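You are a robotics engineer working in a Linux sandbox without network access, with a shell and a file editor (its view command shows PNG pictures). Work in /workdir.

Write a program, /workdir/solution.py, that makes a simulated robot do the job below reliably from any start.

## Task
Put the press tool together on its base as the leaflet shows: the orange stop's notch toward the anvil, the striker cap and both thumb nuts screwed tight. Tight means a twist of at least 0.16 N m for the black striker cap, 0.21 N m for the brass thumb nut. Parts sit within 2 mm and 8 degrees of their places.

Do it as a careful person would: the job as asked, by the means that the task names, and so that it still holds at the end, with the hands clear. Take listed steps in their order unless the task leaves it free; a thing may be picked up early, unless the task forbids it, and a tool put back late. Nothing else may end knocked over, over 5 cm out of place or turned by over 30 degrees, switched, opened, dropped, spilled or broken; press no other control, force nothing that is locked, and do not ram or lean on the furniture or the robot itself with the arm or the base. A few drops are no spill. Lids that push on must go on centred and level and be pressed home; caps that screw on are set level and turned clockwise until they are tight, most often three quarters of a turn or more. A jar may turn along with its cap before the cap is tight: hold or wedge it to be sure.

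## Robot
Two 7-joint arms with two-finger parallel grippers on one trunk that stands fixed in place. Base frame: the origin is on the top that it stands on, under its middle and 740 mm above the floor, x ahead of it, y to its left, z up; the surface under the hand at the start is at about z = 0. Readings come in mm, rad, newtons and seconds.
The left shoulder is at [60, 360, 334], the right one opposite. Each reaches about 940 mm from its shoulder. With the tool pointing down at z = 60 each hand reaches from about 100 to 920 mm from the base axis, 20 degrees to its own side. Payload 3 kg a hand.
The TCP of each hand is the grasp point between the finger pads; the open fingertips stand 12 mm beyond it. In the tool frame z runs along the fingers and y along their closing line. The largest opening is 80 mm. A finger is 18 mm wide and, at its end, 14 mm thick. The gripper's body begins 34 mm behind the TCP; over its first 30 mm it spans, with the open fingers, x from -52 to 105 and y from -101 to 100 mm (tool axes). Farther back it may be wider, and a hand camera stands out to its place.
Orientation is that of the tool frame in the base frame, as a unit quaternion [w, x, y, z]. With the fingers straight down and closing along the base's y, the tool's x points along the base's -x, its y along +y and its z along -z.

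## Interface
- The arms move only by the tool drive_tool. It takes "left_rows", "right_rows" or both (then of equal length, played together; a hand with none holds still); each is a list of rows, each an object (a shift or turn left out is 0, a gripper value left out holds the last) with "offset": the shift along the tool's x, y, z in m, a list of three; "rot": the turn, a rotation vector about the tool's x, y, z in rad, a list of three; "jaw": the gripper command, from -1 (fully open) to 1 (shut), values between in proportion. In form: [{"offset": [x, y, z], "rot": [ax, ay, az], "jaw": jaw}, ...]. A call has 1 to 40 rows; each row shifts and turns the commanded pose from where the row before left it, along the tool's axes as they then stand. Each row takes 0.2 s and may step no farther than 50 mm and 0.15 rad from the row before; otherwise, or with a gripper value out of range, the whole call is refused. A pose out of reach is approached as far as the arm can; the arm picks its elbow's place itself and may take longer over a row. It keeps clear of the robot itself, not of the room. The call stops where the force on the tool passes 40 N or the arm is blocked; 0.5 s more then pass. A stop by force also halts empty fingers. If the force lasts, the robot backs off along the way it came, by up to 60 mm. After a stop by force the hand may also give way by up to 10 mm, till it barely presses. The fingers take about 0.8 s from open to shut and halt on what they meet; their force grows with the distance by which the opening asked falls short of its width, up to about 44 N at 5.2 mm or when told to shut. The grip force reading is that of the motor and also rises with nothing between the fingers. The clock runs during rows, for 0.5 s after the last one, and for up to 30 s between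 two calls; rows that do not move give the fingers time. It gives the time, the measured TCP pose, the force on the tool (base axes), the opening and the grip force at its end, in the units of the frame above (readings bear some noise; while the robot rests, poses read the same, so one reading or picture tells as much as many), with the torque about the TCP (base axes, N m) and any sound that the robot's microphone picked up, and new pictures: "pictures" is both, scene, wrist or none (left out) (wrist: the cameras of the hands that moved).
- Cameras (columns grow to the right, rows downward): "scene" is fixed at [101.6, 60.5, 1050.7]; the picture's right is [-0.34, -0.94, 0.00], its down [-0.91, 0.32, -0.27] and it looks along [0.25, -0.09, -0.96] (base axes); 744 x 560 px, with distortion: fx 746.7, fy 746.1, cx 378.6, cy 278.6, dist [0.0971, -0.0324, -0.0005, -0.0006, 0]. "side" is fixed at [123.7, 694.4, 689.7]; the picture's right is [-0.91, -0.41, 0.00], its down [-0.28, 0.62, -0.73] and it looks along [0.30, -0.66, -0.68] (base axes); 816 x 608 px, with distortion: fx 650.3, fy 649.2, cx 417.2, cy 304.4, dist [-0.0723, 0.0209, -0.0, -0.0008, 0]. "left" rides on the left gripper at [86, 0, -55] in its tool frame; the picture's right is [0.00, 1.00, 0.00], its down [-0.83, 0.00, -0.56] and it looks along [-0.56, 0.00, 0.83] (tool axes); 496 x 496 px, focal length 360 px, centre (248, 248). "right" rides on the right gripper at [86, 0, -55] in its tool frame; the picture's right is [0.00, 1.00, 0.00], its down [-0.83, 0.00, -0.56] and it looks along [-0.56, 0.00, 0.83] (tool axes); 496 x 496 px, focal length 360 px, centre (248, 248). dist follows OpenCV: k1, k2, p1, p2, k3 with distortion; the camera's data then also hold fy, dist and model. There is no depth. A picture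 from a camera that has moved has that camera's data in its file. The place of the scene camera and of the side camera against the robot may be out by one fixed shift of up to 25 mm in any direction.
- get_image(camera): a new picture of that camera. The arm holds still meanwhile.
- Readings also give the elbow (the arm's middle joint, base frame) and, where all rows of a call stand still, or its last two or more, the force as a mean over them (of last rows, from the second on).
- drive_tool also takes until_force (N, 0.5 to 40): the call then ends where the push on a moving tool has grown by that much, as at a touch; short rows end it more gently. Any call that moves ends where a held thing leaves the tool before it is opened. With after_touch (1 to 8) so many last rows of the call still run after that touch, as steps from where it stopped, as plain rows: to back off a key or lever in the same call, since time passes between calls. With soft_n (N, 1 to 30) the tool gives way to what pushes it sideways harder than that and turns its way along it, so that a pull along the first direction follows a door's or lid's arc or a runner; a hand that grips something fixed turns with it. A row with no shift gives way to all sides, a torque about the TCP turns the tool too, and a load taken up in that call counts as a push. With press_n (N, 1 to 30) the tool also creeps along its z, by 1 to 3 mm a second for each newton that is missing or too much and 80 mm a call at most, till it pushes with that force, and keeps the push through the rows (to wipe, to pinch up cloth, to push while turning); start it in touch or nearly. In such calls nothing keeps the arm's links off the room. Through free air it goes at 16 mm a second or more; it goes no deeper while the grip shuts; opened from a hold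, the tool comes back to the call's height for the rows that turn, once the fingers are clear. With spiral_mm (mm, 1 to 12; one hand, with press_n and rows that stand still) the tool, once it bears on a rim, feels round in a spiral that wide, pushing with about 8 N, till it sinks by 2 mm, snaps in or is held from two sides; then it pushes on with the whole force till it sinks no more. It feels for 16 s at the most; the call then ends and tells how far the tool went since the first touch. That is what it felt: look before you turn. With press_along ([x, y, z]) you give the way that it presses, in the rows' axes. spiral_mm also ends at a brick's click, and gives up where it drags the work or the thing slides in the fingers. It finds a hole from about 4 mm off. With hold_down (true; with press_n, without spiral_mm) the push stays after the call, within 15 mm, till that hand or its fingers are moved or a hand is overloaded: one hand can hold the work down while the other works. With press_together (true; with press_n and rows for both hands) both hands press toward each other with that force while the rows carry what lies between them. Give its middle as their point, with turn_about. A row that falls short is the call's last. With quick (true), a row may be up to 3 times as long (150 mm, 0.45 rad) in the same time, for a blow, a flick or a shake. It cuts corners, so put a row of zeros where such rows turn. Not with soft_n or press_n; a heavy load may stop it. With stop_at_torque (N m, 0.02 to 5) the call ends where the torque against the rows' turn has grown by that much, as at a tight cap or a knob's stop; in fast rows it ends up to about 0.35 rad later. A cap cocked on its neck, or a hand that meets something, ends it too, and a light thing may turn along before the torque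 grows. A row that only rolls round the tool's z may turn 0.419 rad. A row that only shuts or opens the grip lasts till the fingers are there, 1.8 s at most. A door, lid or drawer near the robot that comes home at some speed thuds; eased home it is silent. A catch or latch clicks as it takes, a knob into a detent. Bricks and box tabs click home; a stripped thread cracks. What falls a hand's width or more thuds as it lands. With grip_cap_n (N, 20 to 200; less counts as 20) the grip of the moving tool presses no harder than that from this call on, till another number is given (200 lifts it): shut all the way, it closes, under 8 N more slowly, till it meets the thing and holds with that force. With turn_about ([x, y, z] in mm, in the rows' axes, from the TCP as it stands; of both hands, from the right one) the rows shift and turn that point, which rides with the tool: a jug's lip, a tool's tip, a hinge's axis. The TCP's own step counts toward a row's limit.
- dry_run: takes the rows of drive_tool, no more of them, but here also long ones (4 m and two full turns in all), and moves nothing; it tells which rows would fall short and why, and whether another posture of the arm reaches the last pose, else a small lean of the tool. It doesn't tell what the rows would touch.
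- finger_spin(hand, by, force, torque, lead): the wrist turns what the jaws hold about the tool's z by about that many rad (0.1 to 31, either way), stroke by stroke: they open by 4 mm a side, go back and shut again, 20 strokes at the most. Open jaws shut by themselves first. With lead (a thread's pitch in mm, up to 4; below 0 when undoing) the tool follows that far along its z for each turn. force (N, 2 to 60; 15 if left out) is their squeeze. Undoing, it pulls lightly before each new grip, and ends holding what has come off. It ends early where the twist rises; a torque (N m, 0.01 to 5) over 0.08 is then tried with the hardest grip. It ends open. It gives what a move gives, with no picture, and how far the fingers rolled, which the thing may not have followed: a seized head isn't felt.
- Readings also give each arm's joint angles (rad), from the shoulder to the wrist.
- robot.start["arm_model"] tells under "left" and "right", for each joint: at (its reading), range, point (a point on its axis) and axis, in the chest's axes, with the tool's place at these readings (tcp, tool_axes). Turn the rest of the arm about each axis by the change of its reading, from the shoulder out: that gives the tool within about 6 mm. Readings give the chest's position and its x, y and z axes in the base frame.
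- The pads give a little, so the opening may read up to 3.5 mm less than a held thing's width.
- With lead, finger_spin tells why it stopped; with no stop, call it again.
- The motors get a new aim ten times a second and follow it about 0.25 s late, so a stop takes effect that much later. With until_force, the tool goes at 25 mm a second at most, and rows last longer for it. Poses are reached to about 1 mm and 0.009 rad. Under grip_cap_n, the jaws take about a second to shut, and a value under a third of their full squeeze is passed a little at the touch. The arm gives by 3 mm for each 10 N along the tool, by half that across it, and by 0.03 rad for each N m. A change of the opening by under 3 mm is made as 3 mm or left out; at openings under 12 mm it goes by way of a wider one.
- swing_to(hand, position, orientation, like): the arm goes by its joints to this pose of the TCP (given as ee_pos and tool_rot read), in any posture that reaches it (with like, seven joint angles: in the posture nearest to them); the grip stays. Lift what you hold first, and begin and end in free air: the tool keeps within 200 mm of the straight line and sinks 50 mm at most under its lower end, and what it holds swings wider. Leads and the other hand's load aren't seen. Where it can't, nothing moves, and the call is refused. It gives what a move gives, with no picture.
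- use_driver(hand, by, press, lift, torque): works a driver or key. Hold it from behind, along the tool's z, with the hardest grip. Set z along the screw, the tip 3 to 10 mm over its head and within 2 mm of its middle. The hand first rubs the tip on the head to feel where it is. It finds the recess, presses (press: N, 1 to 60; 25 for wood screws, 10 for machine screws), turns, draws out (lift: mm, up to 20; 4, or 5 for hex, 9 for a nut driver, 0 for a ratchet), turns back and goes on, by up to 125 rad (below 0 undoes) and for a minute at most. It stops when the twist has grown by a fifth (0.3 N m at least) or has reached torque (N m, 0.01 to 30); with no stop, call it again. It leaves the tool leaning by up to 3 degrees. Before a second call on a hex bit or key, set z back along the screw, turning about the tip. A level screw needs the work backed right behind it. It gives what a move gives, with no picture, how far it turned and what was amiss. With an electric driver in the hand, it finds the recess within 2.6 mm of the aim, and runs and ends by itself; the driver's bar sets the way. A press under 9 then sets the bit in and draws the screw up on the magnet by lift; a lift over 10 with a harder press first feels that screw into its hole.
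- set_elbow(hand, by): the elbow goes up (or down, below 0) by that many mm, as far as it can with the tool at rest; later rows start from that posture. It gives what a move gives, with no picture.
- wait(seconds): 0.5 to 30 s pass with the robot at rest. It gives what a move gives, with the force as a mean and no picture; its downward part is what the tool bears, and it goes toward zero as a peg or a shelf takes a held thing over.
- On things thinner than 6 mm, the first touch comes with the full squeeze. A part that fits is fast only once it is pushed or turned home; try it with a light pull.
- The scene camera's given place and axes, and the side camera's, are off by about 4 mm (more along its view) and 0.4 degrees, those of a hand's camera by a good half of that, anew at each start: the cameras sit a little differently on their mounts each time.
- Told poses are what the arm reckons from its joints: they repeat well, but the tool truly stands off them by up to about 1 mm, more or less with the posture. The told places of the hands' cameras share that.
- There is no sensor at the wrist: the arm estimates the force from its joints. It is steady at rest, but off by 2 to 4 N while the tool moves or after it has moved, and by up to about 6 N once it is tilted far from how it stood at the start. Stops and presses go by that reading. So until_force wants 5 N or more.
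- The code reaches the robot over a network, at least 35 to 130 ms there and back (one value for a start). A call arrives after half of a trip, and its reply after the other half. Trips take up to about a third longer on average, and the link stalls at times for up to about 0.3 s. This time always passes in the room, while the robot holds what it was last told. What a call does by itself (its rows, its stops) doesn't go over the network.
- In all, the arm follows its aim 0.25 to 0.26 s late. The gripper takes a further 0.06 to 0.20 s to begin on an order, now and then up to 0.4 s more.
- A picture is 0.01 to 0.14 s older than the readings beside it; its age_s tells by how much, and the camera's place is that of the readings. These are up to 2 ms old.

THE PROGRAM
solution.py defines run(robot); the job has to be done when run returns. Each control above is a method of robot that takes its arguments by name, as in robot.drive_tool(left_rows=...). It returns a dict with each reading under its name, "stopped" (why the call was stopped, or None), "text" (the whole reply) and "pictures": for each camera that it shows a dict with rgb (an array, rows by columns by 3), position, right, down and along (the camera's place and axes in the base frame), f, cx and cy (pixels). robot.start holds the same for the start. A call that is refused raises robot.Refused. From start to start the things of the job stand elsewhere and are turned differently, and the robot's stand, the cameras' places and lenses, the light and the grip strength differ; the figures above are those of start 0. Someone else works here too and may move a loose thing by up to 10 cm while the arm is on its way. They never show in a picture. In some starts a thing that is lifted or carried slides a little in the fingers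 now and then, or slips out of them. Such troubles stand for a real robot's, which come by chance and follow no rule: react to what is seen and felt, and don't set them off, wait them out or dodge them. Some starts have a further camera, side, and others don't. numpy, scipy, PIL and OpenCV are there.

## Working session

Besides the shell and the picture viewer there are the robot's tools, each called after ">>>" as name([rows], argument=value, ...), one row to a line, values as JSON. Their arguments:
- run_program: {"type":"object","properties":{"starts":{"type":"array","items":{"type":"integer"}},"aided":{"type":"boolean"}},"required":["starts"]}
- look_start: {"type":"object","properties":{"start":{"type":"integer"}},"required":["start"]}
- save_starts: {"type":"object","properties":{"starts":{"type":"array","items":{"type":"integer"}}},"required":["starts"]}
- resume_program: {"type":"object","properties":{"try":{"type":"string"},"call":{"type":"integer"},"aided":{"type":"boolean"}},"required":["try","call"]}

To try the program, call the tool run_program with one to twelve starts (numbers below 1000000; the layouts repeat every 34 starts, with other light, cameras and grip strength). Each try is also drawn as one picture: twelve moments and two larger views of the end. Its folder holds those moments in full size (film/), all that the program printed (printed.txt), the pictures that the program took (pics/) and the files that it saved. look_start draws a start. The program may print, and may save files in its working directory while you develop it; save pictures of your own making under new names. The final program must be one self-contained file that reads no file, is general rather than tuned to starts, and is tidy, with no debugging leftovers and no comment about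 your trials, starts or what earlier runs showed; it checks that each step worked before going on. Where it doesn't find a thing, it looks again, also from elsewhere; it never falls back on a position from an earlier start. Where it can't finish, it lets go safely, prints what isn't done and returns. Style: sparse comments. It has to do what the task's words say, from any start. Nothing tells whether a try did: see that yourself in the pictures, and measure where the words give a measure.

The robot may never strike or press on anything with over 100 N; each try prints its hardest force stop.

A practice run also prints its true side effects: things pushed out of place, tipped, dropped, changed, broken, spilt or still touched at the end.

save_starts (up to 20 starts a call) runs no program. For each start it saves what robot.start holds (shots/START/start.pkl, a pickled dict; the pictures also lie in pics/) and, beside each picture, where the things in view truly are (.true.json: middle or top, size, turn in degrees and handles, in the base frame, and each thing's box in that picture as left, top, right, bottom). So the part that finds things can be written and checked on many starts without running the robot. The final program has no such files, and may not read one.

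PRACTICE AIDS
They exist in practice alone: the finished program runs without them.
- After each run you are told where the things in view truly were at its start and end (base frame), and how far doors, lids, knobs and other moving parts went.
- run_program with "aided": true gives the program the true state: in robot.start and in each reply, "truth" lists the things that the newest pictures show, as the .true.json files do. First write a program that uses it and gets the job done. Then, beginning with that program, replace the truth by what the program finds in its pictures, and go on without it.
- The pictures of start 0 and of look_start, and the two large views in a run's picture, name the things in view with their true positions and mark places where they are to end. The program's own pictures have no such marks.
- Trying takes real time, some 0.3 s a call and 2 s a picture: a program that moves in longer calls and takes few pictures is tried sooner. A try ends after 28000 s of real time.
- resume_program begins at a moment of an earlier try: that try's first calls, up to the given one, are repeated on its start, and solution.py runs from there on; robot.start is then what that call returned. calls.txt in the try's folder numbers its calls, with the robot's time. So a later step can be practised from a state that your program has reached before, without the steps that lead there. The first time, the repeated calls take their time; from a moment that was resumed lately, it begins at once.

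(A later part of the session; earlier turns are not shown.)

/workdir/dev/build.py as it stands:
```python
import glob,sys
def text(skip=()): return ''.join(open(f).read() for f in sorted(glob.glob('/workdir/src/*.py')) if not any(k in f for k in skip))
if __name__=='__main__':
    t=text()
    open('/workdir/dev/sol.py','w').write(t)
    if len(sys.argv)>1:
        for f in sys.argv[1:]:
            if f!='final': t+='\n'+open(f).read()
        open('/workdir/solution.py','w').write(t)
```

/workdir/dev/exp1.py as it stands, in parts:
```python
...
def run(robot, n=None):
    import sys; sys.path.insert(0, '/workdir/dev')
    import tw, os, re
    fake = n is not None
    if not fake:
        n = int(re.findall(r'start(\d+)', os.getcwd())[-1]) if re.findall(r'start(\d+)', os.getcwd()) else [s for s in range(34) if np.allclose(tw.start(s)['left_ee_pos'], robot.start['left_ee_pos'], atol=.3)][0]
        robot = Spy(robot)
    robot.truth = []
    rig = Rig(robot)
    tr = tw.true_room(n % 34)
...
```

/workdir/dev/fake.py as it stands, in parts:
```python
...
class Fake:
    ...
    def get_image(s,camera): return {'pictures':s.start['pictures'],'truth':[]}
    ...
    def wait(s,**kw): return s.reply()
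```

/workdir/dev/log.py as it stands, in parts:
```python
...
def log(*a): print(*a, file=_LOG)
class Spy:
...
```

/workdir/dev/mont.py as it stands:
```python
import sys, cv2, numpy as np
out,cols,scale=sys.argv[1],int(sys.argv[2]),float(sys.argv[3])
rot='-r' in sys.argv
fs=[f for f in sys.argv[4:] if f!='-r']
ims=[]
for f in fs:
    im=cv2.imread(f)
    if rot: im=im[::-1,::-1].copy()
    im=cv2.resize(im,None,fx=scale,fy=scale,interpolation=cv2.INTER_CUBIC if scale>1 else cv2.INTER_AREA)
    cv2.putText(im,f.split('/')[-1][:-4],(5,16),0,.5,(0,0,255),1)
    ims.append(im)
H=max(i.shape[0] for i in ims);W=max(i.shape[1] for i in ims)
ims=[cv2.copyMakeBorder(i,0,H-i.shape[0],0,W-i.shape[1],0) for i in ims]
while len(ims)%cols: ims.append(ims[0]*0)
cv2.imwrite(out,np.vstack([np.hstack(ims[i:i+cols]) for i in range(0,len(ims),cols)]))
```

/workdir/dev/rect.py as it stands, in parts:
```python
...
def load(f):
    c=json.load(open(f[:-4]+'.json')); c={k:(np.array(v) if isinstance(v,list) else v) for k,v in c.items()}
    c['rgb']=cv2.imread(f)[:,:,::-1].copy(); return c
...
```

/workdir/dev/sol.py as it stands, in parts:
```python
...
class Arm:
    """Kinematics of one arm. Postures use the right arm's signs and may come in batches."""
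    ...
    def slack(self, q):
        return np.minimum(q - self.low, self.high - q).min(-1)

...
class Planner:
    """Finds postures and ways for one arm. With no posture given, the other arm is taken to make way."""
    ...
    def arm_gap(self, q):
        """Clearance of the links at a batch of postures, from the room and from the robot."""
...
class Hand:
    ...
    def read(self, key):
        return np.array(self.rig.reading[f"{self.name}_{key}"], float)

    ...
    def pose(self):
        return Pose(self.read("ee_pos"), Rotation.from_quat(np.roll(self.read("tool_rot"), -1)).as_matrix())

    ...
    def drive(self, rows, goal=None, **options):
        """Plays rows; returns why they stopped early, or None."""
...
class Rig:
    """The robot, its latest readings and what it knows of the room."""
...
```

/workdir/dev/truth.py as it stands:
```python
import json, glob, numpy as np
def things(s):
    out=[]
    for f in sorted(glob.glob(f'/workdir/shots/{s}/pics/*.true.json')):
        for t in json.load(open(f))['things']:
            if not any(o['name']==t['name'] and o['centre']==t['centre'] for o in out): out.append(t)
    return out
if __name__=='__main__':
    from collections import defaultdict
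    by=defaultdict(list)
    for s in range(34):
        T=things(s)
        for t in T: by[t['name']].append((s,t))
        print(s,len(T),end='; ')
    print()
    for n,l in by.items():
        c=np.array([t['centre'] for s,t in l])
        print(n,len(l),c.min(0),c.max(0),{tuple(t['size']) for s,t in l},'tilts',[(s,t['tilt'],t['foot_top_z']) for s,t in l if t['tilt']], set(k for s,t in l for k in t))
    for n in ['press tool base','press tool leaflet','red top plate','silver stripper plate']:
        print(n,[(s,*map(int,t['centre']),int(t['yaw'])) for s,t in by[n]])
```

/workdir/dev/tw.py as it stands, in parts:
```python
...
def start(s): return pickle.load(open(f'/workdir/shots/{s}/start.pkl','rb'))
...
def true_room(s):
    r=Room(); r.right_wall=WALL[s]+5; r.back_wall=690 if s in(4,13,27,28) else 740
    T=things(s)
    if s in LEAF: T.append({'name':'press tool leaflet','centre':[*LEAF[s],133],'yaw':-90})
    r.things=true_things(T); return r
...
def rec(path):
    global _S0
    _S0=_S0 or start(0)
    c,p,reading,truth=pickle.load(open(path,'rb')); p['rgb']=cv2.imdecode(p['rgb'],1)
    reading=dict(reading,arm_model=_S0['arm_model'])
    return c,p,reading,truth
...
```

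```bash
cd /workdir; grep -h "^==\|PLACED\|foot at\|NO PL\|REFUSED\|^moved" runs/009_start*/log.txt | grep -v "moved \[0. 0. 0.\]" | sed 's/stopped in row.*//; s/ time.*//' | cut -c1-250 | awk '/^==/{printf "\n"} {printf "%s | ", $0}'; echo; sed -n '/== punch/,$p' runs/009_start9/log.txt | grep -v " pic \|swing" | cut -c1-400 | tail -n 62
```

```text
== anvil right cost 0.0 0.5 2.1 slide 0.0 | foot at [384.6  39.2  14.1] None | PLACED anvil [ 0.  0. 14.] | 
== dowel left cost 0.0 0.6 1.5 slide 0.0 | foot at [354.76  71.6   14.  ]  | PLACED dowel [-24.62  36.3   14.  ] | 
== dowel left cost 0.0 0.4 1.2 slide 0.0 | foot at [402.71  78.61  14.3 ]  | PLACED dowel [23.88 35.7  14.  ] | 
== stop left cost 1.4 1.0 1.5 slide 0.0 | foot at [379.18  73.23  23.95] None | PLACED stop [ 0.22 33.38 24.  ] | 
== collar left cost 0.0 0.6 1.1 slide 41.0 | foot at [324.43  31.36  65.4 ] None | PLACED collar [-59.84  -0.65  24.  ] | 
== collar left cost 0.0 1.3 0.9 slide 41.0 | foot at [442.93  49.09  65.5 ] None | PLACED collar [59.68 -0.34 24.  ] | 
== stripper right cost 1.2 2.3 1.6 slide 0.0 | foot at [384.38  39.34  50.09] None | PLACED stripper [ 0.  0. 50.] | 
== spring right cost 0.0 0.4 0.8 slide 2.0 | 
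== anvil left cost 0.0 2.0 2.1 slide 0.0 | foot at [306.44  30.28  13.8 ]  | PLACED anvil [ 0.  0. 14.] | 
== dowel left cost 0.0 1.0 1.3 slide 0.0 | foot at [341.96  55.04  21.7 ]  | foot at [339.91  55.26  11.41] | PLACED dowel [-24.37  36.43  14.  ] | 
== dowel left cost 0.0 1.0 1.2 slide 0.0 | foot at [342.44   7.54  14.3 ]  | PLACED dowel [23.62 35.59 14.  ] | 
== stop right cost 1.4 0.9 1.7 slide 0.0 | foot at [338.99  31.12  23.95]  | PLACED stop [-0.41 34.01 24.  ] | 
== collar right cost 2.3 1.9 0.9 slide 41.0 | foot at [302.96  90.37  64.45] None | PLACED collar [-60.03  -0.95  24.  ] | 
== collar left cost 0.0 0.6 1.1 slide 41.0 | foot at [307.46 -29.17  65.2 ] None | PLACED collar [59.03  0.97 24.  ] | 
== stripper right cost 0.1 1.0 1.0 slide 0.0 | foot at [305.59  30.5  100.7 ]  | foot at [305.03  30.24  49.89] | PLACED stripper [-1.    0.02 50.  ] | 
== spring right cost 0.0 0.6 0.8 slide 2.0 | foot at [303.14  89.35  60.4 ] None | PLACED spring [-61.03  -0.94  58.  ] | 
== spring right cost 0.0 1.5 0.8 slide 2.0 | 
== anvil right cost 0.0 0.5 2.1 slide 0.0 | foot at [358.25  26.31  13.6 ]  | PLACED anvil [ 0.  0. 14.] | 
== dowel left cost 0.0 0.5 1.4 slide 0.0 | foot at [398.21  44.73  14.2 ]  | PLACED dowel [-24.87  35.55  14.  ] | 
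== dowel left cost 0.0 0.7 1.2 slide 0.0 | moved [0. 1. 0.] | foot at [389.56  -3.68  22.  ]  | foot at [390.42  -3.33  12.9 ] | PLACED dowel [23.79 35.15 14.  ] | 
== stop right cost 0.0 0.8 2.1 slide 0.0 | foot at [391.07  20.9   23.9 ]  | PLACED stop [-0.22 33.38 24.  ] | 
== collar right cost 0.0 0.5 1.0 slide 41.0 | foot at [368.26  85.75  65.  ] None | PLACED collar [-60.83   0.49  24.  ] | 
== collar right cost 0.0 0.6 1.0 slide 41.0 | foot at [347.38 -32.2   65.1 ] None | PLACED collar [59.84 -0.65 24.  ] | 
== stripper right cost 0.1 0.6 0.8 slide 0.0 | foot at [358.04  27.69  49.7 ] None | PLACED stripper [-0.99 -0.16 50.  ] | 
== spring left cost 0.0 0.5 1.0 slide 2.0 | foot at [367.64  85.52  60.1 ] None | PLACED spring [-59.84   0.65  58.  ] | 
== spring left cost 1.4 0.9 0.6 slide 2.0 | foot at [348.08 -32.77  60.23] None | PLACED spring [59.84 -0.65 58.  ] | 
== plate left cost 0.0 0.3 0.4 slide 0.0 | foot at [357.64  26.25  89.9 ]  | PLACED plate [ 0.  0. 90.] | 
== punch left cost 1.4 0.7 1.4 slide 5.0 | foot at [358.35  26.47  54.51] None | PLACED punch [ 0.   0.  52.5] | 
== cap right cost 0.0 1.5 0.9 slide 0.0 | foot at [358.2   26.89 109.1 ]  | PLACED cap [  0.   0. 105.] | 
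== nut right cost 0.0 4.7 0.7 slide 0.0 | foot at [367.29  86.71 102.2 ] None | PLACED nut [256.92 116.63   0.  ] | 
== nut left cost 0.0 0.6 0.9 slide 0.0 | foot at [348.25 -32.93 112.8 ]  | PLACED nut [ 59.84   0.4  104.  ] | 
held [-0.1   0.21 16.9 ]
  #256 t318.5 drive r [466.7, -31.4, 76.5] F [0.6, -0.3, -0.2] Tz -0.05 gap 36.0 31.6  
base fit [358.08  26.92   0.  ] -99.4551668207811 0.8539325842696629 267 truth [358.  26.   0.] -99.0
  #261 t322.9 drive r [358.2, 26.7, 140.9] F [0.7, 1.0, 0.2] Tz -0.1 gap 36.0 31.1  
  #263 t324.5 drive r [358.1, 26.9, 126.0] F [1.1, 0.6, 2.1] Tz -0.02 gap 36.0 31.3 {'until_force': 10} the force on the tool changed by as much as was asked; the commanded p
foot at [358.2   26.89 109.1 ] stopped in row 1 (right hand): the force on the tool changed by as much as was asked; the commanded pose now lies on the row's line, as far along as the tool got
  #265 t388.7 finge r [358.1, 26.2, 121.5] F [0.6, -0.2, 0.8] Tz 0.0 gap 54.9 0.0 {'by': 20, 'force': 30, 'torque': 0.35, 'lead': 2} 
 [ 0.86  0.19  0.06  2.44 -0.03  0.5  -0.47] [ 0.83  0.2   0.08  2.45 -0.03  0.48  1.81]
  #266 t412.4 finge r [357.1, 27.2, 122.0] F [0.3, -0.6, 1.4] Tz -0.09 gap 54.6 0.1 {'by': 20, 'force': 30, 'torque': 0.35, 'lead': 2} the twist at the wrist rose to the torque asked for
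 [ 0.83  0.2   0.08  2.45 -0.03  0.48  1.81] [ 0.39  0.23  0.5   2.44 -0.23  0.5  -0.96]
  #267 t413.9 drive r [357.9, 27.0, 155.5] F [1.4, 0.7, 0.4] Tz -0.13 gap 54.6 0.0  
PLACED cap [  0.   0. 105.]
== nut right cost 0.0 4.7 0.7 slide 0.0 time 3.7
  #269 t418.6 drive r [358.1, 27.0, 155.3] F [1.3, 0.4, 0.4] Tz -0.12 gap 54.6 0.1 {'grip_cap_n': 200} 
moved [0. 0. 0.]
fit [ 0.29 -0.09  0.  ] 0.5661298530237674 80
  #273 t425.6 drive r [214.0, -320.9, 45.9] F [0.7, 0.5, 0.8] Tz -0.02 gap 54.6 0.1  
  #274 t426.4 drive r [214.3, -321.1, 39.8] F [0.8, 0.0, 1.3] Tz -0.1 gap 54.6 0.0 {'until_force': 12} 
  #275 t427.2 drive r [214.3, -321.1, 39.9] F [0.8, 0.1, 1.2] Tz -0.1 gap 54.6 0.1  
  #276 t427.9 drive r [214.3, -321.1, 39.9] F [0.8, 0.1, 1.3] Tz -0.1 gap 54.6 0.1  
  #277 t428.7 drive r [214.3, -321.1, 39.9] F [0.8, 0.0, 1.2] Tz -0.1 gap 54.6 0.0  
  #278 t429.5 drive r [214.3, -321.1, 39.9] F [0.7, 0.1, 1.2] Tz -0.1 gap 54.6 0.1  
  #280 t430.9 drive r [214.2, -321.1, 39.8] F [0.8, 0.1, 1.3] Tz -0.11 gap 0.0 23.7 {'grip_cap_n': 200} 
held [-0.13 -0.07 39.8 ]
  #281 t431.7 drive r [213.7, -321.0, 46.2] F [0.2, -0.3, -0.1] Tz -0.14 gap 0.0 24.5  
base fit [357.94  27.2    0.  ] -99.38446814185176 0.8481012658227848 158 truth [358.  26.   0.] -99.0
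  #287 t439.9 drive r [368.1, 86.0, 165.4] F [2.2, 1.2, 1.5] Tz -0.12 gap 0.0 24.7  
  #288 t440.6 drive r [367.4, 87.1, 166.6] F [2.2, 1.0, 0.9] Tz -0.05 gap 0.0 24.3  
  #289 t441.4 drive r [368.0, 86.1, 165.2] F [1.9, 0.9, 1.4] Tz -0.02 gap 0.0 24.1  
  #290 t442.1 drive r [368.0, 86.2, 165.3] F [1.9, 0.8, 1.3] Tz -0.01 gap 0.0 24.3  
  #291 t442.9 drive r [367.7, 87.0, 166.6] F [2.4, 0.6, 1.2] Tz -0.04 gap 0.0 23.6  
  #293 t444.6 drive r [367.4, 86.7, 142.0] F [2.2, 1.3, 0.9] Tz -0.05 gap 0.0 24.5 {'until_force': 10} 
foot at [367.29  86.71 102.2 ] None
  #295 t446.8 finge r [367.4, 86.8, 142.3] F [2.1, 1.2, 0.9] Tz -0.05 gap 0.0 24.3 {'by': 20, 'force': 30, 'torque': 0.35, 'lead': 2} the jaws are shut, and hold nothing
 [ 0.93  0.28  0.04  2.25 -0.02  0.61 -0.43] [ 0.93  0.28  0.04  2.25 -0.02  0.61 -0.43]
  #296 t447.8 drive r [367.8, 85.9, 180.4] F [1.6, -0.3, 0.6] Tz -0.1 gap 0.0 24.2  
PLACED nut [256.92 116.63   0.  ]
== nut left cost 0.0 0.6 0.9 slide 0.0 time 1.3
  #298 t450.3 drive l [528.2, 360.4, 626.3] F [0.7, -2.4, -1.7] Tz 0.1 gap 53.9 0.0 {'grip_cap_n': 200} 
moved [0. 0. 0.]
fit [0.29 0.83 0.  ] 0.5769230769230769 78
  #303 t458.4 drive l [433.3, -246.0, 43.2] F [-0.4, -0.4, -0.3] Tz 0.08 gap 53.9 0.1  
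  #304 t460.0 drive l [433.0, -245.7, 18.0] F [0.9, -0.7, -0.1] Tz 0.01 gap 53.9 0.1 {'until_force': 12} 
  #306 t461.3 drive l [433.0, -245.7, 18.2] F [0.8, -1.2, -0.2] Tz 0.01 gap 31.5 30.9 {'grip_cap_n': 200} 
held [-0.28  0.15 18.2 ]
  #307 t462.5 drive l [432.7, -246.0, 77.1] F [-0.3, 0.0, -2.9] Tz 0.13 gap 31.5 31.0  
base fit [357.45  26.38   0.  ] -99.08277089269326 0.9186991869918699 123 truth [358.  26.   0.] -99.0
  #311 t466.2 drive l [348.1, -32.6, 143.7] F [-0.7, -1.0, -1.7] Tz 0.27 gap 31.5 31.2  
  #312 t467.0 drive l [347.9, -32.8, 144.9] F [-0.2, -1.0, -2.2] Tz 0.25 gap 31.5 30.7  
  #313 t467.8 drive l [347.9, -32.7, 144.8] F [-0.2, -1.1, -2.2] Tz 0.22 gap 31.5 30.9  
  #314 t468.5 drive l [348.4, -33.7, 143.2] F [-0.2, -1.1, -1.2] Tz 0.25 gap 31.5 31.1  
  #315 t469.3 drive l [347.9, -32.5, 144.4] F [0.3, -1.5, -1.6] Tz 0.21 gap 31.5 30.8  
  #317 t470.9 drive l [348.3, -33.0, 131.0] F [-0.1, -0.5, -0.1] Tz 0.25 gap 31.5 30.5 {'until_force': 10} the force on the tool changed by as much as was asked; the commanded p
foot at [348.25 -32.93 112.8 ] stopped in row 1 (left hand): the force on the tool changed by as much as was asked; the commanded pose now lies on the row's line, as far along as the tool got
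  #319 t535.9 finge l [347.5, -32.5, 126.2] F [1.1, -1.7, -1.6] Tz -0.01 gap 48.3 0.2 {'by': 20, 'force': 30, 'torque': 0.35, 'lead': 2} 
 [-0.88  0.18 -0.05  2.44  0.02  0.52 -0.01] [ 0.21  0.43 -1.09  2.41  0.7   0.63  3.52]
  #320 t598.1 finge l [347.8, -31.6, 123.4] F [-0.7, -1.1, -0.6] Tz 0.03 gap 48.3 0.1 {'by': 20, 'force': 30, 'torque': 0.35, 'lead': 2} 
 [ 0.21  0.43 -1.09  2.41  0.7   0.63  3.52] [ 0.26  0.5  -1.14  2.4   0.8   0.66  3.48]
  #321 t623.5 finge l [347.4, -32.4, 123.0] F [1.2, -0.8, -0.8] Tz -0.04 gap 45.1 0.3 {'by': 20, 'force': 30, 'torque': 0.35, 'lead': 2} the twist at the wrist rose to the torque asked for
 [ 0.26  0.5  -1.14  2.4   0.8   0.66  3.48] [ 0.15  0.4  -1.03  2.42  0.65  0.58  2.77]
  #322 t626.7 drive l [348.2, -32.3, 138.4] F [-0.6, -1.5, -0.9] Tz 0.14 gap 45.1 0.0  
PLACED nut [ 59.84   0.4  104.  ]
```

```bash
cd /workdir; for d in runs/009_start*; do ls -l --time-style=full-iso $d/log.txt $d/rec | awk '{print $7,$9}' | sed -n '1p;5p;$p' | tr '\n' ' '; echo; done; ls runs/009_start9/rec | tail -n 36 | tr '\n' ' '; cat > /tmp/m.py <<'E'
import sys; sys.path.insert(0,'/workdir/dev')
import pickle,cv2,numpy as np,glob
run,cols,scale=sys.argv[1],int(sys.argv[2]),float(sys.argv[3]); ims=[]
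for n in sys.argv[4:]:
    f=glob.glob(f'/workdir/runs/{run}/rec/{int(n):04d}_*')[0]
    im=cv2.imdecode(pickle.load(open(f,'rb'))[1]['rgb'],1)[:,:,::-1].copy()
    im=cv2.resize(im,None,fx=scale*496/im.shape[1],fy=scale*496/im.shape[0],interpolation=cv2.INTER_CUBIC if scale>1 else cv2.INTER_AREA); cv2.putText(im,n,(5,16),0,.5,(0,0,255),1); ims.append(im)
while len(ims)%cols: ims.append(ims[0]*0)
cv2.imwrite('/workdir/view/a.png',np.vstack([np.hstack(ims[i:i+cols]) for i in range(0,len(ims),cols)]))
E
cp /tmp/m.py dev/m.py; grep -n "^==\| pic" runs/009_start9/log.txt | sed -n '/stripper/,/== nut/p' | awk '{printf "%s ", $2}'
```

```text
19:57:39.014023287 runs/009_start0/log.txt 19:52:30.093415739 0004_right.pkl 19:57:30.250023287 0183_right.pkl 
19:58:43.506028254 runs/009_start3/log.txt 19:52:37.070401630 0005_left.pkl 19:58:33.748927827 0195_right.pkl 
20:10:09.882522897 runs/009_start9/log.txt 19:52:28.491913886 0004_right.pkl 20:10:02.221670374 0323_left.pkl 
0203_left.pkl 0207_left.pkl 0210_left.pkl 0213_left.pkl 0215_left.pkl 0221_left.pkl 0223_left.pkl 0226_left.pkl 0230_left.pkl 0233_left.pkl 0236_left.pkl 0239_left.pkl 0242_left.pkl 0244_left.pkl 0247_left.pkl 0251_right.pkl 0254_right.pkl 0257_right.pkl 0260_right.pkl 0262_right.pkl 0264_right.pkl 0268_right.pkl 0272_right.pkl 0279_right.pkl 0282_right.pkl 0286_right.pkl 0292_right.pkl 0294_right.pkl 0297_right.pkl 0302_left.pkl 0305_left.pkl 0308_left.pkl 0310_left.pkl 0316_left.pkl 0318_left.pkl 0323_left.pkl stripper #148 #151 #154 #156 #158 #160 #163 spring #167 #170 #173 #175 #177 #179 #182 spring #185 #188 #191 #193 #198 #200 #203 plate #207 #210 #213 #215 #221 #223 #226 punch #230 #233 #236 #239 #242 #244 #247 cap #251 #254 #257 #260 #262 #264 #268 nut 
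```

```bash
cd /workdir; python3 dev/m.py 009_start9 4 .8 148 154 156 160 175 207 213 215 223 230 236 239 247 260 310 323
```

```text
(no output)
```

View /workdir/view/a.png

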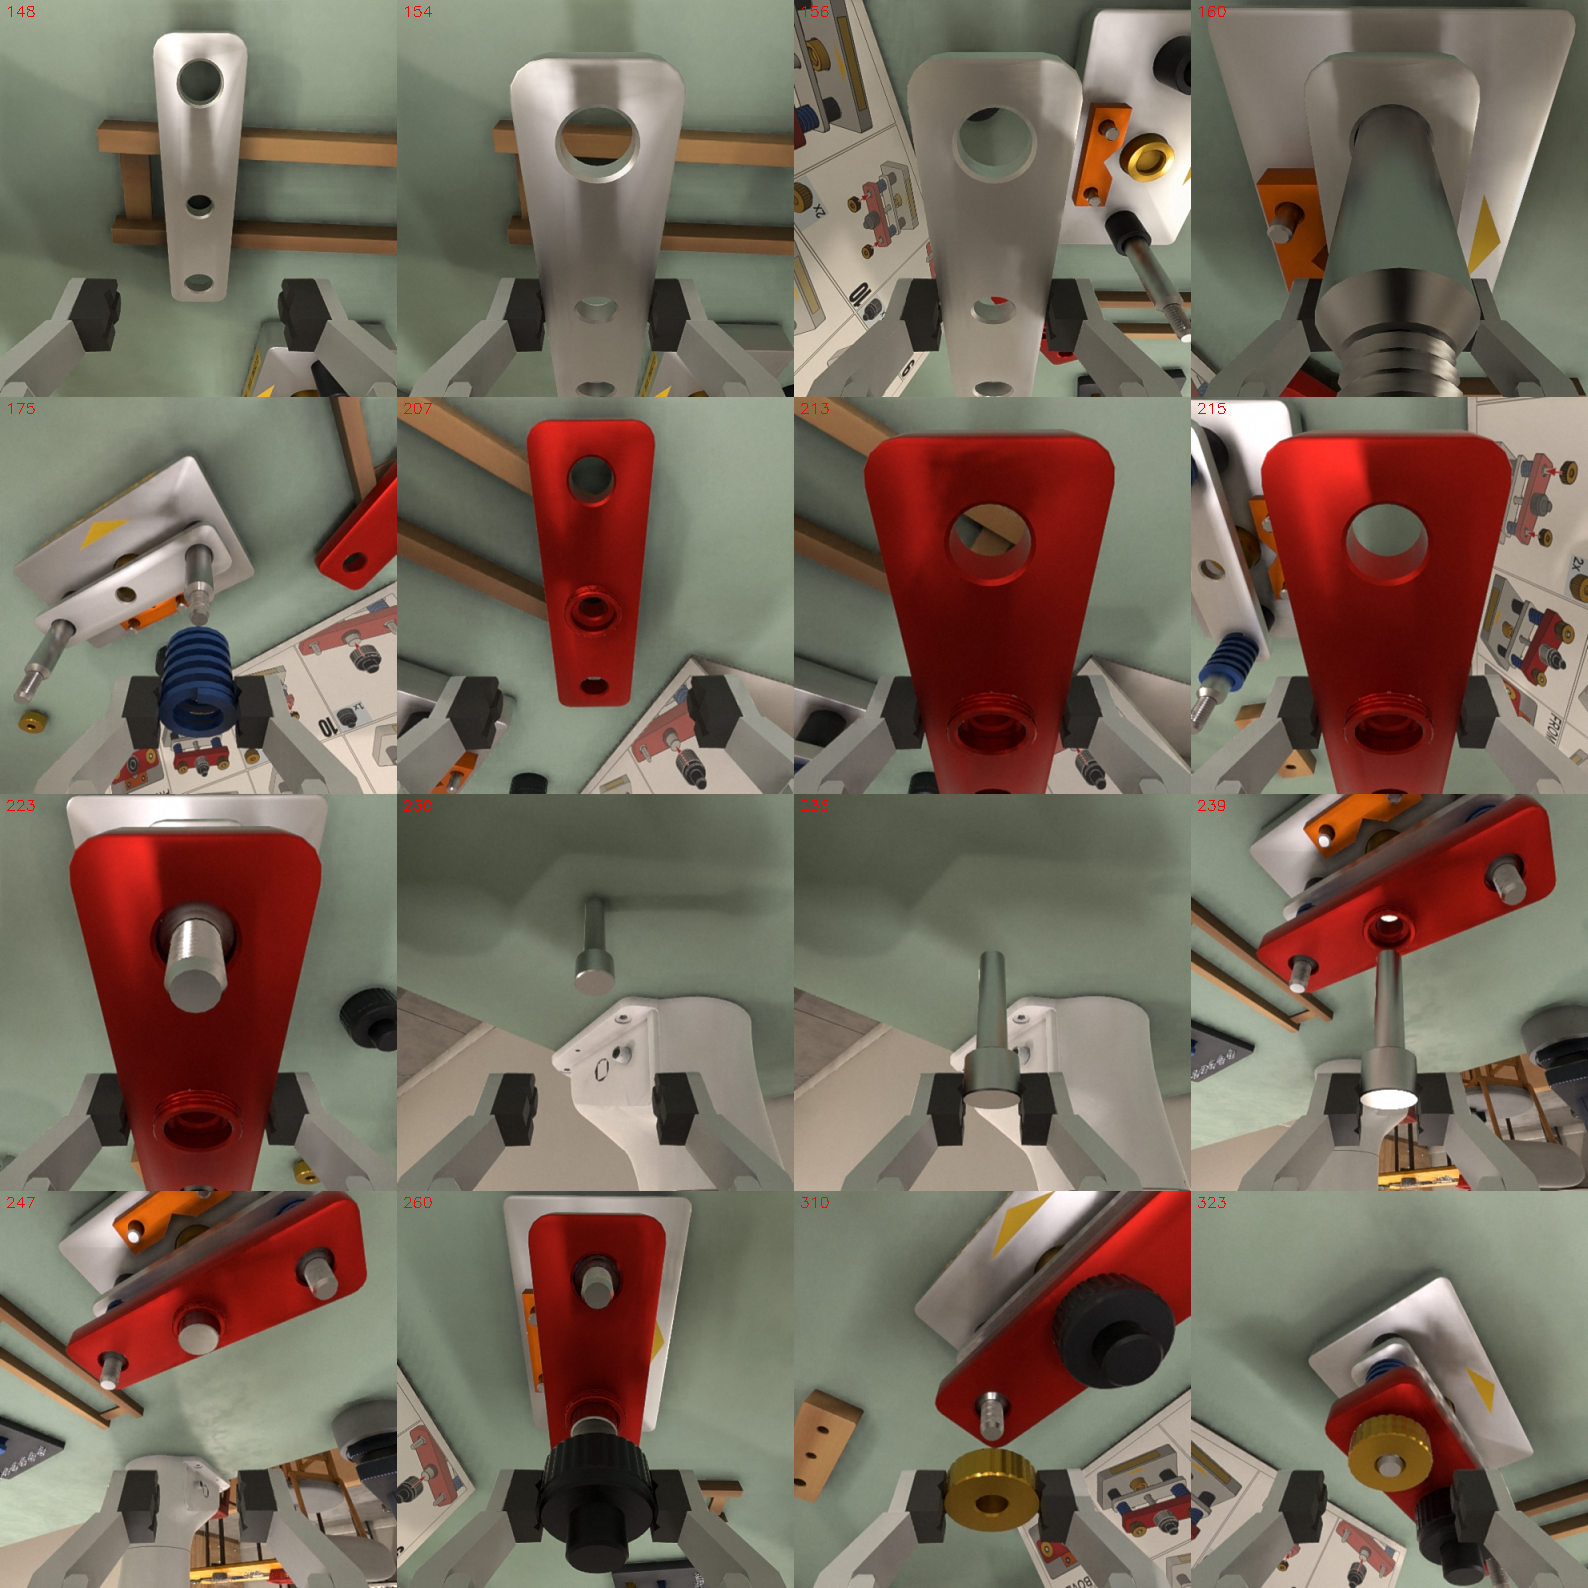

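```bash
cd /workdir; cat > dev/exp3.py <<'E'


def run(robot):
    import sys; sys.path.insert(0, '/workdir/dev')
    import tw
    robot = Spy(robot)
    S = tw.start(9)
    log([k for k in robot.start])
    first = robot.wait(seconds=0.5)
    robot.start = dict(S, **first)
    rig = Rig(robot)
    hand = rig.hands[0] if abs(rig.hands[0].pose.pos[2]) < 200 else rig.hands[1]
    robot.get_image(camera=hand.name)
    def show(tag):
        T = rig.reading.get('truth') or []
        log(tag, [(t['name'][-8:], t['centre'], t['yaw'], t.get('tilt')) for t in T if t['name'][-3:] in ('cap', 'ase') or t['name'][-3:] == 'nut' and t['centre'][2] > 50], 'Tz', hand.read('torque')[2], 'yaw %.2f' % hand.pose.yaw,
            {k: v for k, v in rig.reading.items() if 'sound' in k or 'hear' in k or 'micro' in k})
    w = hand.gap + 1
    def roll(a, n, dz=0): return [{'rot': [0, 0, a / n], 'offset': [0, 0, dz / n / 1000]}] * n
    hand.drive([{'jaw': 1 - (w + 8) / 40}] + roll(-1.2, 3), grip_cap_n=200); show('open')
    for k in range(24):
        hand.drive([{'jaw': 1}], grip_cap_n=200)
        st = hand.drive(roll(2.4, 6, 0.45), stop_at_torque=0.25); show('turn')
        if st: break
        hand.drive([{'jaw': 1 - (w + 8) / 40}] + roll(-2.4, 6))
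    for k in range(3):
        hand.drive([{'jaw': 1 - (w + 8) / 40}] + roll(-0.6, 2)); show('open')
        hand.drive([{'jaw': 1}], grip_cap_n=200); show('shut')
        hand.drive(roll(1.0, 20), stop_at_torque=(0.3, 0.45, 0.6)[k]); show('slow')
        log(rig.reading['text'][:80], rig.reading['text'][-300:])
    for k in range(8):
        hand.drive(roll(0.06, 1)); show('more')
    hand.drive([{'jaw': 1 - (w + 8) / 40}]); show('open')
    hand.drive([{'offset': [0, 0, -.04]}]); show('up')
    robot.get_image(camera=hand.name)
E
python3 dev/build.py dev/log.py dev/exp3.py
```

```text
(no output)
```

>>> resume_program(try="009_start9", call=263, aided=true)

```text
start 9: the program ran to its end; ended at 398 s after 46 calls; force stops 0; side effects: none; picture: runs/010_start9/film.png
truly, at the start (base frame, mm): press tool base middle [358.0, 26.0, 61.0], turned -99.0 degrees; brass anvil middle [216.0, 45.0, 11.0], turned -140.0 degrees; steel dowel middle [279.0, -196.0, 23.0], turned -88.0 degrees; steel dowel middle [280.0, -236.0, 23.0], turned -88.0 degrees; orange back stop middle [131.0, 94.0, 6.0], turned 178.0 degrees; black stop collar middle [459.0, -141.0, 13.0], turned 129.0 degrees; blue die spring middle [348.0, -253.0, 16.0], turned -67.0 degrees; black stop collar middle [207.0, -19.0, 13.0], turned -7.0 degrees; blue die spring middle [286.0, -369.0, 16.0], turned -53.0 degrees; silver stripper plate middle [283.0, 255.0, 18.0], turned -97.0 degrees; red top plate middle [438.0, 223.0, 24.0], turned -68.0 degrees; steel punch middle [113.0, -179.0, 34.0], turned 120.0 degrees; black striker cap middle [467.0, -31.0, 16.0], turned 173.0 degrees; brass thumb nut middle [214.0, -321.0, 8.0], turned -89.0 degrees; brass thumb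 nut middle [433.0, -246.0, 8.0], turned 101.0 degrees; press tool leaflet middle [619.0, -17.0, 133.0], turned -90.0 degrees
truly, at the end (base frame, mm): press tool base middle [358.0, 26.0, 61.0], turned -99.0 degrees; brass anvil middle [358.0, 26.0, 25.0], turned -144.0 degrees; steel dowel middle [397.0, 44.0, 31.0], turned -9.0 degrees; steel dowel middle [389.0, -3.0, 31.0], turned -56.0 degrees; orange back stop middle [391.0, 21.0, 30.0], turned -99.0 degrees; black stop collar middle [368.0, 86.0, 37.0], turned -31.0 degrees; blue die spring middle [368.0, 86.0, 74.0], turned -39.0 degrees; black stop collar middle [348.0, -33.0, 37.0], turned -3.0 degrees; blue die spring middle [348.0, -33.0, 74.0], turned 60.0 degrees; silver stripper plate middle [358.0, 27.0, 54.0], turned 81.0 degrees; red top plate middle [358.0, 26.0, 100.0], turned -100.0 degrees; steel punch middle [358.0, 26.0, 86.0], turned 36.0 degrees; black striker cap middle [358.0, 26.0, 121.0], turned -128.0 degrees; brass thumb nut middle [214.0, -321.0, 8.0], turned -89.0 degrees; brass thumb nut middle [433.0, -246.0, 8.0], turned 101.0 degrees; press tool leaflet middle [619.0, -17.0, 133.0], turned -90.0 degrees
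```

```bash
cd /workdir; cut -c1-330 runs/010_start9/log.txt | grep -v "^open\|^shut\|pic" | sed "s/'grip_cap_n': 200//; s/ool base/b/; s/iker cap/c/" | cut -c1-200; ls runs/010_start9/rec
```

```text
['stopped', 'text', 'time', 'left_ee_pos', 'left_tool_rot', 'left_ft_force', 'left_torque', 'left_finger_gap', 'left_grip_force', 'left_joint angles', 'left_elbow', 'right_ee_pos', 'right_tool_rot', '
  #1 t325.6 wait r [358.3, 26.9, 125.8] F [1.4, 0.9, 1.7] Tz 0.01 gap 36.0 30.5 {'seconds': 0.5} 
  #3 t327.3 drive r [358.6, 26.7, 125.9] F [-0.2, 0.6, 0.6] Tz -0.1 gap 45.1 0.1 {} 
  #4 t328.8 drive r [358.0, 27.2, 125.8] F [-0.1, 0.1, 0.5] Tz 0.01 gap 37.4 30.7 {} 
  #5 t330.5 drive r [358.2, 26.7, 125.3] F [1.8, 0.1, 0.8] Tz -0.03 gap 37.4 31.2 {'stop_at_torque': 0.25} 
turn [('b', [358.0, 26.0, 61.0], -99.0, 0), ('c', [357.0, 26.0, 124.0], 95.0, 0)] Tz -0.03 yaw -2.94 {}
  #6 t332.7 drive r [358.3, 26.3, 125.2] F [0.6, 0.9, -0.7] Tz -0.06 gap 45.1 0.0  
  #7 t334.1 drive r [358.0, 26.5, 125.3] F [0.7, 0.8, -0.7] Tz -0.12 gap 37.1 31.3 {} 
  #8 t335.9 drive r [357.9, 26.8, 124.8] F [1.8, 0.6, 0.9] Tz -0.1 gap 37.1 31.0 {'stop_at_torque': 0.25} 
turn [('b', [358.0, 26.0, 61.0], -99.0, 0), ('c', [358.0, 27.0, 124.0], -43.0, 0)] Tz -0.1 yaw -2.94 {}
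  #9 t338.1 drive r [357.6, 26.9, 124.6] F [0.9, 0.0, 0.0] Tz -0.06 gap 45.1 0.0  
  #10 t339.7 drive r [357.7, 26.9, 124.6] F [1.0, 0.2, 0.4] Tz -0.05 gap 36.8 30.9 {} 
  #11 t341.5 drive r [358.6, 26.7, 124.1] F [0.7, -0.1, 0.8] Tz -0.08 gap 36.8 30.8 {'stop_at_torque': 0.25} 
turn [('b', [358.0, 26.0, 61.0], -99.0, 0), ('c', [358.0, 27.0, 123.0], 179.0, 0)] Tz -0.08 yaw -2.94 {}
  #12 t343.6 drive r [358.0, 27.2, 124.6] F [0.9, 1.6, 1.3] Tz -0.15 gap 44.4 0.1  
  #13 t344.8 drive r [357.9, 27.0, 124.2] F [0.5, 1.3, 0.7] Tz -0.08 gap 36.0 30.7 {} 
  #14 t346.6 drive r [358.1, 26.9, 123.7] F [0.4, 0.7, 0.3] Tz -0.14 gap 36.0 31.0 {'stop_at_torque': 0.25} 
turn [('b', [358.0, 26.0, 61.0], -99.0, 0), ('c', [358.0, 27.0, 123.0], 41.0, 0)] Tz -0.14 yaw -2.93 {}
  #15 t348.7 drive r [358.1, 26.4, 123.4] F [1.1, 0.6, 0.5] Tz -0.12 gap 45.1 0.1  
  #16 t350.2 drive r [357.7, 26.8, 123.5] F [0.5, 0.9, 0.7] Tz 0.01 gap 35.7 31.1 {} 
  #17 t351.9 drive r [358.4, 26.6, 122.9] F [2.3, 0.1, 0.5] Tz -0.09 gap 35.7 31.1 {'stop_at_torque': 0.25} 
turn [('b', [358.0, 26.0, 61.0], -99.0, 0), ('c', [358.0, 26.0, 122.0], -97.0, 0)] Tz -0.09 yaw -2.94 {}
  #18 t354.1 drive r [358.3, 26.8, 122.6] F [1.5, 0.3, 0.3] Tz -0.06 gap 44.8 0.0  
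  #19 t355.0 drive r [358.3, 26.8, 122.7] F [1.1, 0.1, 1.0] Tz -0.03 gap 35.7 30.8 {} 
  #20 t356.8 drive r [358.1, 26.6, 122.2] F [-0.7, 1.2, 0.5] Tz -0.11 gap 35.3 31.6 {'stop_at_torque': 0.25} 
turn [('b', [358.0, 26.0, 61.0], -99.0, 0), ('c', [358.0, 27.0, 122.0], 126.0, 0)] Tz -0.11 yaw -2.94 {}
  #21 t359.0 drive r [357.8, 26.7, 121.8] F [-0.3, 0.9, 0.1] Tz 0.01 gap 45.5 0.1  
  #22 t360.6 drive r [357.6, 26.8, 122.6] F [-0.2, 1.1, 0.6] Tz 0.08 gap 35.3 31.3 {} 
  #23 t362.4 drive r [358.5, 26.6, 122.1] F [0.5, 0.0, 0.4] Tz -0.14 gap 35.3 30.8 {'stop_at_torque': 0.25} 
turn [('b', [358.0, 26.0, 61.0], -99.0, 0), ('c', [358.0, 26.0, 121.0], -12.0, 0)] Tz -0.14 yaw -2.94 {}
  #24 t364.7 drive r [358.0, 26.3, 121.7] F [1.3, 0.8, 0.6] Tz -0.21 gap 45.5 0.2  
  #25 t366.2 drive r [357.9, 26.6, 121.8] F [0.6, 1.3, 0.6] Tz -0.2 gap 35.7 31.0 {} 
  #26 t368.7 drive r [357.7, 26.6, 121.5] F [0.0, 1.2, 1.1] Tz -0.14 gap 35.7 31.1 {'stop_at_torque': 0.25} the torque grew by the amount asked; the commanded pose is now the mea
turn [('b', [358.0, 26.0, 61.0], -99.0, 0), ('c', [358.0, 27.0, 121.0], -106.0, 0)] Tz -0.14 yaw -2.20 {}
  #27 t370.1 drive r [357.7, 26.6, 121.5] F [1.3, 0.4, 0.9] Tz -0.02 gap 44.8 0.1  
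  #28 t371.5 drive r [357.7, 26.7, 121.4] F [1.6, 0.3, 1.0] Tz -0.09 gap 36.4 31.1 {} 
  #29 t374.4 drive r [357.8, 26.6, 121.4] F [0.1, 0.3, 0.6] Tz -0.03 gap 36.4 30.6 {'stop_at_torque': 0.3} the torque grew by the amount asked; the commanded pose is now the mea
slow [('b', [358.0, 26.0, 61.0], -99.0, 0), ('c', [358.0, 27.0, 121.0], -120.0, 0)] Tz -0.03 yaw -1.83 {}
time: 374.4
left_ee_pos: [528.1, 360.4, 626.3]
left_tool_rot: [0.119, 0.001, 0.9 w: [153.9, -250.1, 626.9]
right joints allow a turn about the tool's z of: [2.618, -4.014]
chest position: [0.0, -0.0, 334.0]
chest axes: [[1.0, 0.0, 0.0], [0.0, 1.0, 0.0], [0.0, 0.0, 1.0]]
stopped in row 6 (right hand): the torque grew by the amount asked; the commanded pose is now the measured one
  #30 t375.8 drive r [357.6, 26.8, 121.3] F [0.6, 1.3, 1.1] Tz 0.09 gap 45.1 0.0  
  #31 t377.2 drive r [357.6, 26.9, 121.3] F [0.5, 0.9, 1.2] Tz 0.09 gap 37.4 30.7 {} 
  #32 t382.4 drive r [357.9, 26.7, 121.6] F [0.1, 0.4, 0.8] Tz 0.09 gap 36.0 31.1 {'stop_at_torque': 0.45} the torque grew by the amount asked; the commanded pose is now the mea
slow [('b', [358.0, 26.0, 61.0], -99.0, 0), ('c', [358.0, 26.0, 121.0], -128.0, 0)] Tz 0.09 yaw -1.95 {}
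time: 382.4
left_ee_pos: [528.2, 360.4, 626.3]
left_tool_rot: [0.119, 0.001, 0.9 : [153.9, -250.1, 627.0]
right joints allow a turn about the tool's z of: [2.443, -4.014]
chest position: [0.0, -0.0, 334.0]
chest axes: [[1.0, 0.0, 0.0], [0.0, 1.0, 0.0], [0.0, 0.0, 1.0]]
stopped in row 16 (right hand): the torque grew by the amount asked; the commanded pose is now the measured one
  #33 t383.8 drive r [357.8, 26.8, 121.5] F [0.7, 0.6, 1.2] Tz -0.1 gap 45.1 0.1  
  #34 t385.2 drive r [357.8, 26.8, 121.4] F [0.6, 0.7, 1.5] Tz -0.1 gap 37.4 30.9 {} 
  #35 t390.4 drive r [358.0, 27.0, 121.7] F [1.7, 0.6, 1.3] Tz 0.04 gap 36.8 29.4 {'stop_at_torque': 0.6} the torque grew by the amount asked; the commanded pose is now the mea
slow [('b', [358.0, 26.0, 61.0], -99.0, 0), ('c', [358.0, 26.0, 121.0], -128.0, 0)] Tz 0.04 yaw -2.03 {}
time: 390.4
left_ee_pos: [528.1, 360.4, 626.3]
left_tool_rot: [0.119, 0.001, 0.9 : [155.0, -249.9, 627.1]
right joints allow a turn about the tool's z of: [2.443, -4.189]
chest position: [0.0, -0.0, 334.0]
chest axes: [[1.0, 0.0, 0.0], [0.0, 1.0, 0.0], [0.0, 0.0, 1.0]]
stopped in row 15 (right hand): the torque grew by the amount asked; the commanded pose is now the measured one
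  #36 t391.1 drive r [358.0, 26.9, 121.7] F [1.6, 0.7, 1.0] Tz 0.42 gap 37.1 30.0  
more [('b', [358.0, 26.0, 61.0], -99.0, 0), ('c', [358.0, 26.0, 121.0], -128.0, 0)] Tz 0.42 yaw -2.08 {}
  #37 t391.9 drive r [358.0, 26.9, 121.7] F [1.2, 1.0, 0.6] Tz 0.43 gap 37.4 30.7  
more [('b', [358.0, 26.0, 61.0], -99.0, 0), ('c', [358.0, 26.0, 121.0], -128.0, 0)] Tz 0.43 yaw -2.14 {}
  #38 t392.6 drive r [358.1, 26.9, 121.7] F [2.1, 0.2, 0.6] Tz 0.32 gap 37.4 31.5  
more [('b', [358.0, 26.0, 61.0], -99.0, 0), ('c', [358.0, 26.0, 121.0], -128.0, 0)] Tz 0.32 yaw -2.20 {}
  #39 t393.4 drive r [358.1, 27.0, 121.6] F [1.8, -0.2, 0.3] Tz 0.2 gap 37.4 30.9  
more [('b', [358.0, 26.0, 61.0], -99.0, 0), ('c', [358.0, 26.0, 121.0], -128.0, 0)] Tz 0.2 yaw -2.26 {}
  #40 t394.1 drive r [358.2, 26.9, 121.6] F [0.4, 1.0, 0.2] Tz 0.03 gap 37.4 30.8  
more [('b', [358.0, 26.0, 61.0], -99.0, 0), ('c', [358.0, 26.0, 121.0], -128.0, 0)] Tz 0.03 yaw -2.32 {}
  #41 t394.9 drive r [358.2, 26.9, 121.6] F [0.6, 1.4, 0.3] Tz 0.0 gap 37.1 30.4  
more [('b', [358.0, 26.0, 61.0], -99.0, 0), ('c', [358.0, 26.0, 121.0], -128.0, 0)] Tz 0.0 yaw -2.38 {}
  #42 t395.7 drive r [358.2, 26.9, 121.6] F [1.1, 0.4, 0.7] Tz -0.04 gap 36.8 29.3  
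more [('b', [358.0, 26.0, 61.0], -99.0, 0), ('c', [358.0, 26.0, 121.0], -128.0, 0)] Tz -0.04 yaw -2.45 {}
  #43 t396.4 drive r [358.2, 26.9, 121.6] F [1.6, 0.1, 0.5] Tz -0.09 gap 36.4 27.9  
more [('b', [358.0, 26.0, 61.0], -99.0, 0), ('c', [358.0, 26.0, 121.0], -128.0, 0)] Tz -0.09 yaw -2.51 {}
  #44 t397.4 drive r [358.2, 26.9, 121.6] F [1.0, 0.6, 0.5] Tz -0.1 gap 45.1 0.0  
  #45 t398.1 drive r [357.8, 26.0, 161.7] F [1.9, 0.3, -0.6] Tz -0.03 gap 45.1 0.1  
up [('b', [358.0, 26.0, 61.0], -99.0, 0), ('c', [358.0, 26.0, 121.0], -128.0, 0)] Tz -0.03 yaw -2.51 {}
0002_right.pkl
0046_right.pkl
```

```bash
cd /workdir; tail -n 7 runs/009_start0/log.txt | cut -c1-150; tail -n 7 runs/009_start3/log.txt | cut -c1-150;  grep -h "swing miss" runs/009_start*/log.txt | sed 's/np.float64//g' | awk '{printf "%s %s ", substr($3,2,4), substr($4,1,6); for(i=5;i<=NF;i++) printf "%s ", $i; print ""}' | sort -k1 -n | tail -n 32 | cut -c1-80 | paste - -; python3 - <<'E'
import sys; sys.path.insert(0,'dev')
from tw import *
c,p,r,t=rec('runs/009_start9/rec/0279_right.pkl'); print(r['right_joint angles']); a=Arm(r['arm_model']['right'],r['chest position']); print(a.low,a.high)
q=np.array(r['right_joint angles']); pl=Planner(a,true_room(9),Arm(r['arm_model']['left'],r['chest position'])); print(pl.arm_gap(q[None]), a.slack(q))
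E
```

```text
  #182 t213.2 drive r [472.4, -67.4, 92.1] F [1.2, 0.3, -0.8] Tz 0.09 gap 24.9 43.8  
  #183 pic right
  #184 t214.5 swing r [472.6, -67.6, 144.6] F [0.1, 1.0, -0.8] Tz 0.01 gap 24.9 44.2  
  #185 t216.0 swing r [325.3, 30.9, 172.5] F [0.7, 0.5, -0.1] Tz 0.01 gap 24.9 44.3  
  #186 t217.1 swing r [325.8, 30.6, 172.3] F [0.7, 0.5, 0.0] Tz 0.0 gap 24.9 43.8  
  #187 t218.2 swing r [325.8, 30.6, 172.4] F [0.7, 0.5, 0.0] Tz 0.0 gap 24.9 43.7  
  #188 t219.3 swing r [325.8, 30.6, 172.4] F [0.7, 0.5, 0.0] Tz 0.0 gap 24.9 44.4  
PLACED spring [-61.03  -0.94  58.  ]
== spring right cost 0.0 1.5 0.8 slide 2.0 time 3.4
  #196 t254.6 drive r [303.0, 89.9, 172.4] F [1.0, 1.9, -0.9] Tz -0.08 gap 47.5 0.0 {'grip_cap_n': 200} 
  #197 t256.8 swing r [149.9, -28.4, 92.0] F [1.6, 1.7, -0.4] Tz -0.14 gap 47.5 0.0  
  #198 t258.0 swing r [149.7, -28.2, 92.0] F [1.6, 1.6, 0.2] Tz -0.07 gap 47.5 0.2  
  #199 t259.2 swing r [149.7, -28.2, 92.0] F [1.7, 1.7, 0.1] Tz -0.08 gap 47.5 0.0  
  #200 t260.4 swing r [149.7, -28.2, 92.0] F [1.6, 1.7, 0.1] Tz -0.09 gap 47.5 0.0  
(0.3 (0.003 [-0.03 -0. 0.03 0. -0.02 0. 0.01] 	(0.3 (0.004 [-0. 0. 0. -0. 0. 0. -0.01] 
(0.3 (0.004 [-0.01 -0. 0.01 0. -0.01 0. 0.01] 	(0.3 (0.004 [-0.01 -0.01 0.01 0. -0.01 -0. 0.01] 
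(0.3 (0.006 [ 0.04 0. -0.04 -0. 0.03 -0. -0.01] 	(0.3 (0.006 [-0.02 -0.02 0.01 0. -0.02 -0.02 0.01] 
(0.4 (0.002 [-0. 0. 0. -0. -0. -0. -0.] 	(0.4 (0.003 [-0.08 0. 0.07 -0. -0.04 0.01 0.03] 
(0.4 (0.004 [ 0.01 0. -0.01 0. 0.01 -0. -0. ] 	(0.4 (0.004 [-0.02 -0. 0.02 0. -0.01 -0. 0. ] 
(0.4 (0.004 [-0.02 0. 0.02 -0. -0.02 0.01 0.02] 	(0.5 (0.002 [-0.06 -0. 0.06 0. -0.01 -0.01 0. ] 
(0.5 (0.003 [ 0.01 0. -0.01 0. 0.01 -0. -0. ] 	(0.5 (0.003 [ 0.03 0. -0.03 -0. 0.01 0. -0.01] 
(0.5 (0.003 [-0.03 0. 0.03 -0. -0.03 0. 0.02] 	(0.5 (0.004 [ 0.01 -0. -0.01 -0. -0.01 0. 0.01] 
(0.5 (0.004 [ 0.03 0. -0.03 0. 0.03 0. -0.02] 	(0.5 (0.005 [ 0.03 0. -0.03 -0. 0.03 0. -0.02] 
(0.5 (0.005 [ 0.03 0. -0.03 -0. 0.03 0. -0.03] 	(0.5 (0.005 [-0. -0. 0.02 0.01 -0.04 0. 0.05] 
(0.5 (0.005 [-0.01 0. 0.02 -0.01 -0.03 0.01 0.02] 	(0.6 (0.002 [ 0.02 0. -0.02 0. 0.02 -0. -0.01] 
(0.6 (0.004 [ 0. -0. -0. 0. 0.01 0. -0.01] 	(0.6 (0.004 [ 0.03 -0. -0.02 0. 0.01 -0. -0. ] 
(0.7 (0.001 [-0.07 0. 0.07 -0. -0.07 0. 0.04] 	(0.7 (0.006 [ 0. 0. -0. 0. 0.02 -0. -0.02] 
(0.8 (0.003 [-0.06 -0. 0.06 -0. -0.05 0. 0.03] 	(0.9 (0.002 [-0.11 -0. 0.1 0. -0.03 0.01 0.03] 
(0.9 (0.004 [ 0.01 -0. -0.01 0. 0.01 0. -0. ] 	(1.3 (0.004 [-0. -0. 0. 0. -0. -0. 0.] 
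[0.433, 0.187, 0.079, 2.934, 2.628, -0.023, 0.218]
[-2.86 -1.73 -2.86  0.1  -2.86 -0.58 -3.65] [2.86 1.73 2.86 3.04 2.86 3.12 2.08]
[19.22] 0.1028699999999998
```

```bash
cd /workdir; python3 dev/mont.py view/a.png 4 .54 $(for s in 1 2 5 7 11 13 14 15 16 20 21 30 31 32 25 29; do cp shots/$s/pics/000_scene.png /tmp/s$s.png; echo /tmp/s$s.png; done); python3 - <<'E'
import sys; sys.path.insert(0,'dev')
from truth import *
from collections import defaultdict
by=defaultdict(list)
for s in range(34):
    T=things(s)
    for t in T: by[t['name']].append((s,t))
    b=[t for t in T if t['name']=='wooden pin block']; d=[t for t in T if t['name']=='steel dowel']
    if b and s<12:
        a=np.radians(b[0]['yaw']); print(s,[round((t['centre'][0]-b[0]['centre'][0])*np.cos(a)+(t['centre'][1]-b[0]['centre'][1])*np.sin(a)) for t in d],end=' ')
print()
for n,l in by.items():
    if not any(k in n for k in('press tool','brass','steel dowel','steel punch','collar','spring','plate','orange','striker','wooden')): print(n,{tuple(t['size']) for s,t in l},[(s,*map(int,t['centre'][:2]),int(t['yaw'])) for s,t in l][:12])
E
```

```text
3 [-46, -6] 8 [-46, -6] 
yellow flat plunger {(26.0, 18.0, 28.0)} [(2, 368, 37, -90), (11, 368, 37, -90)]
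```

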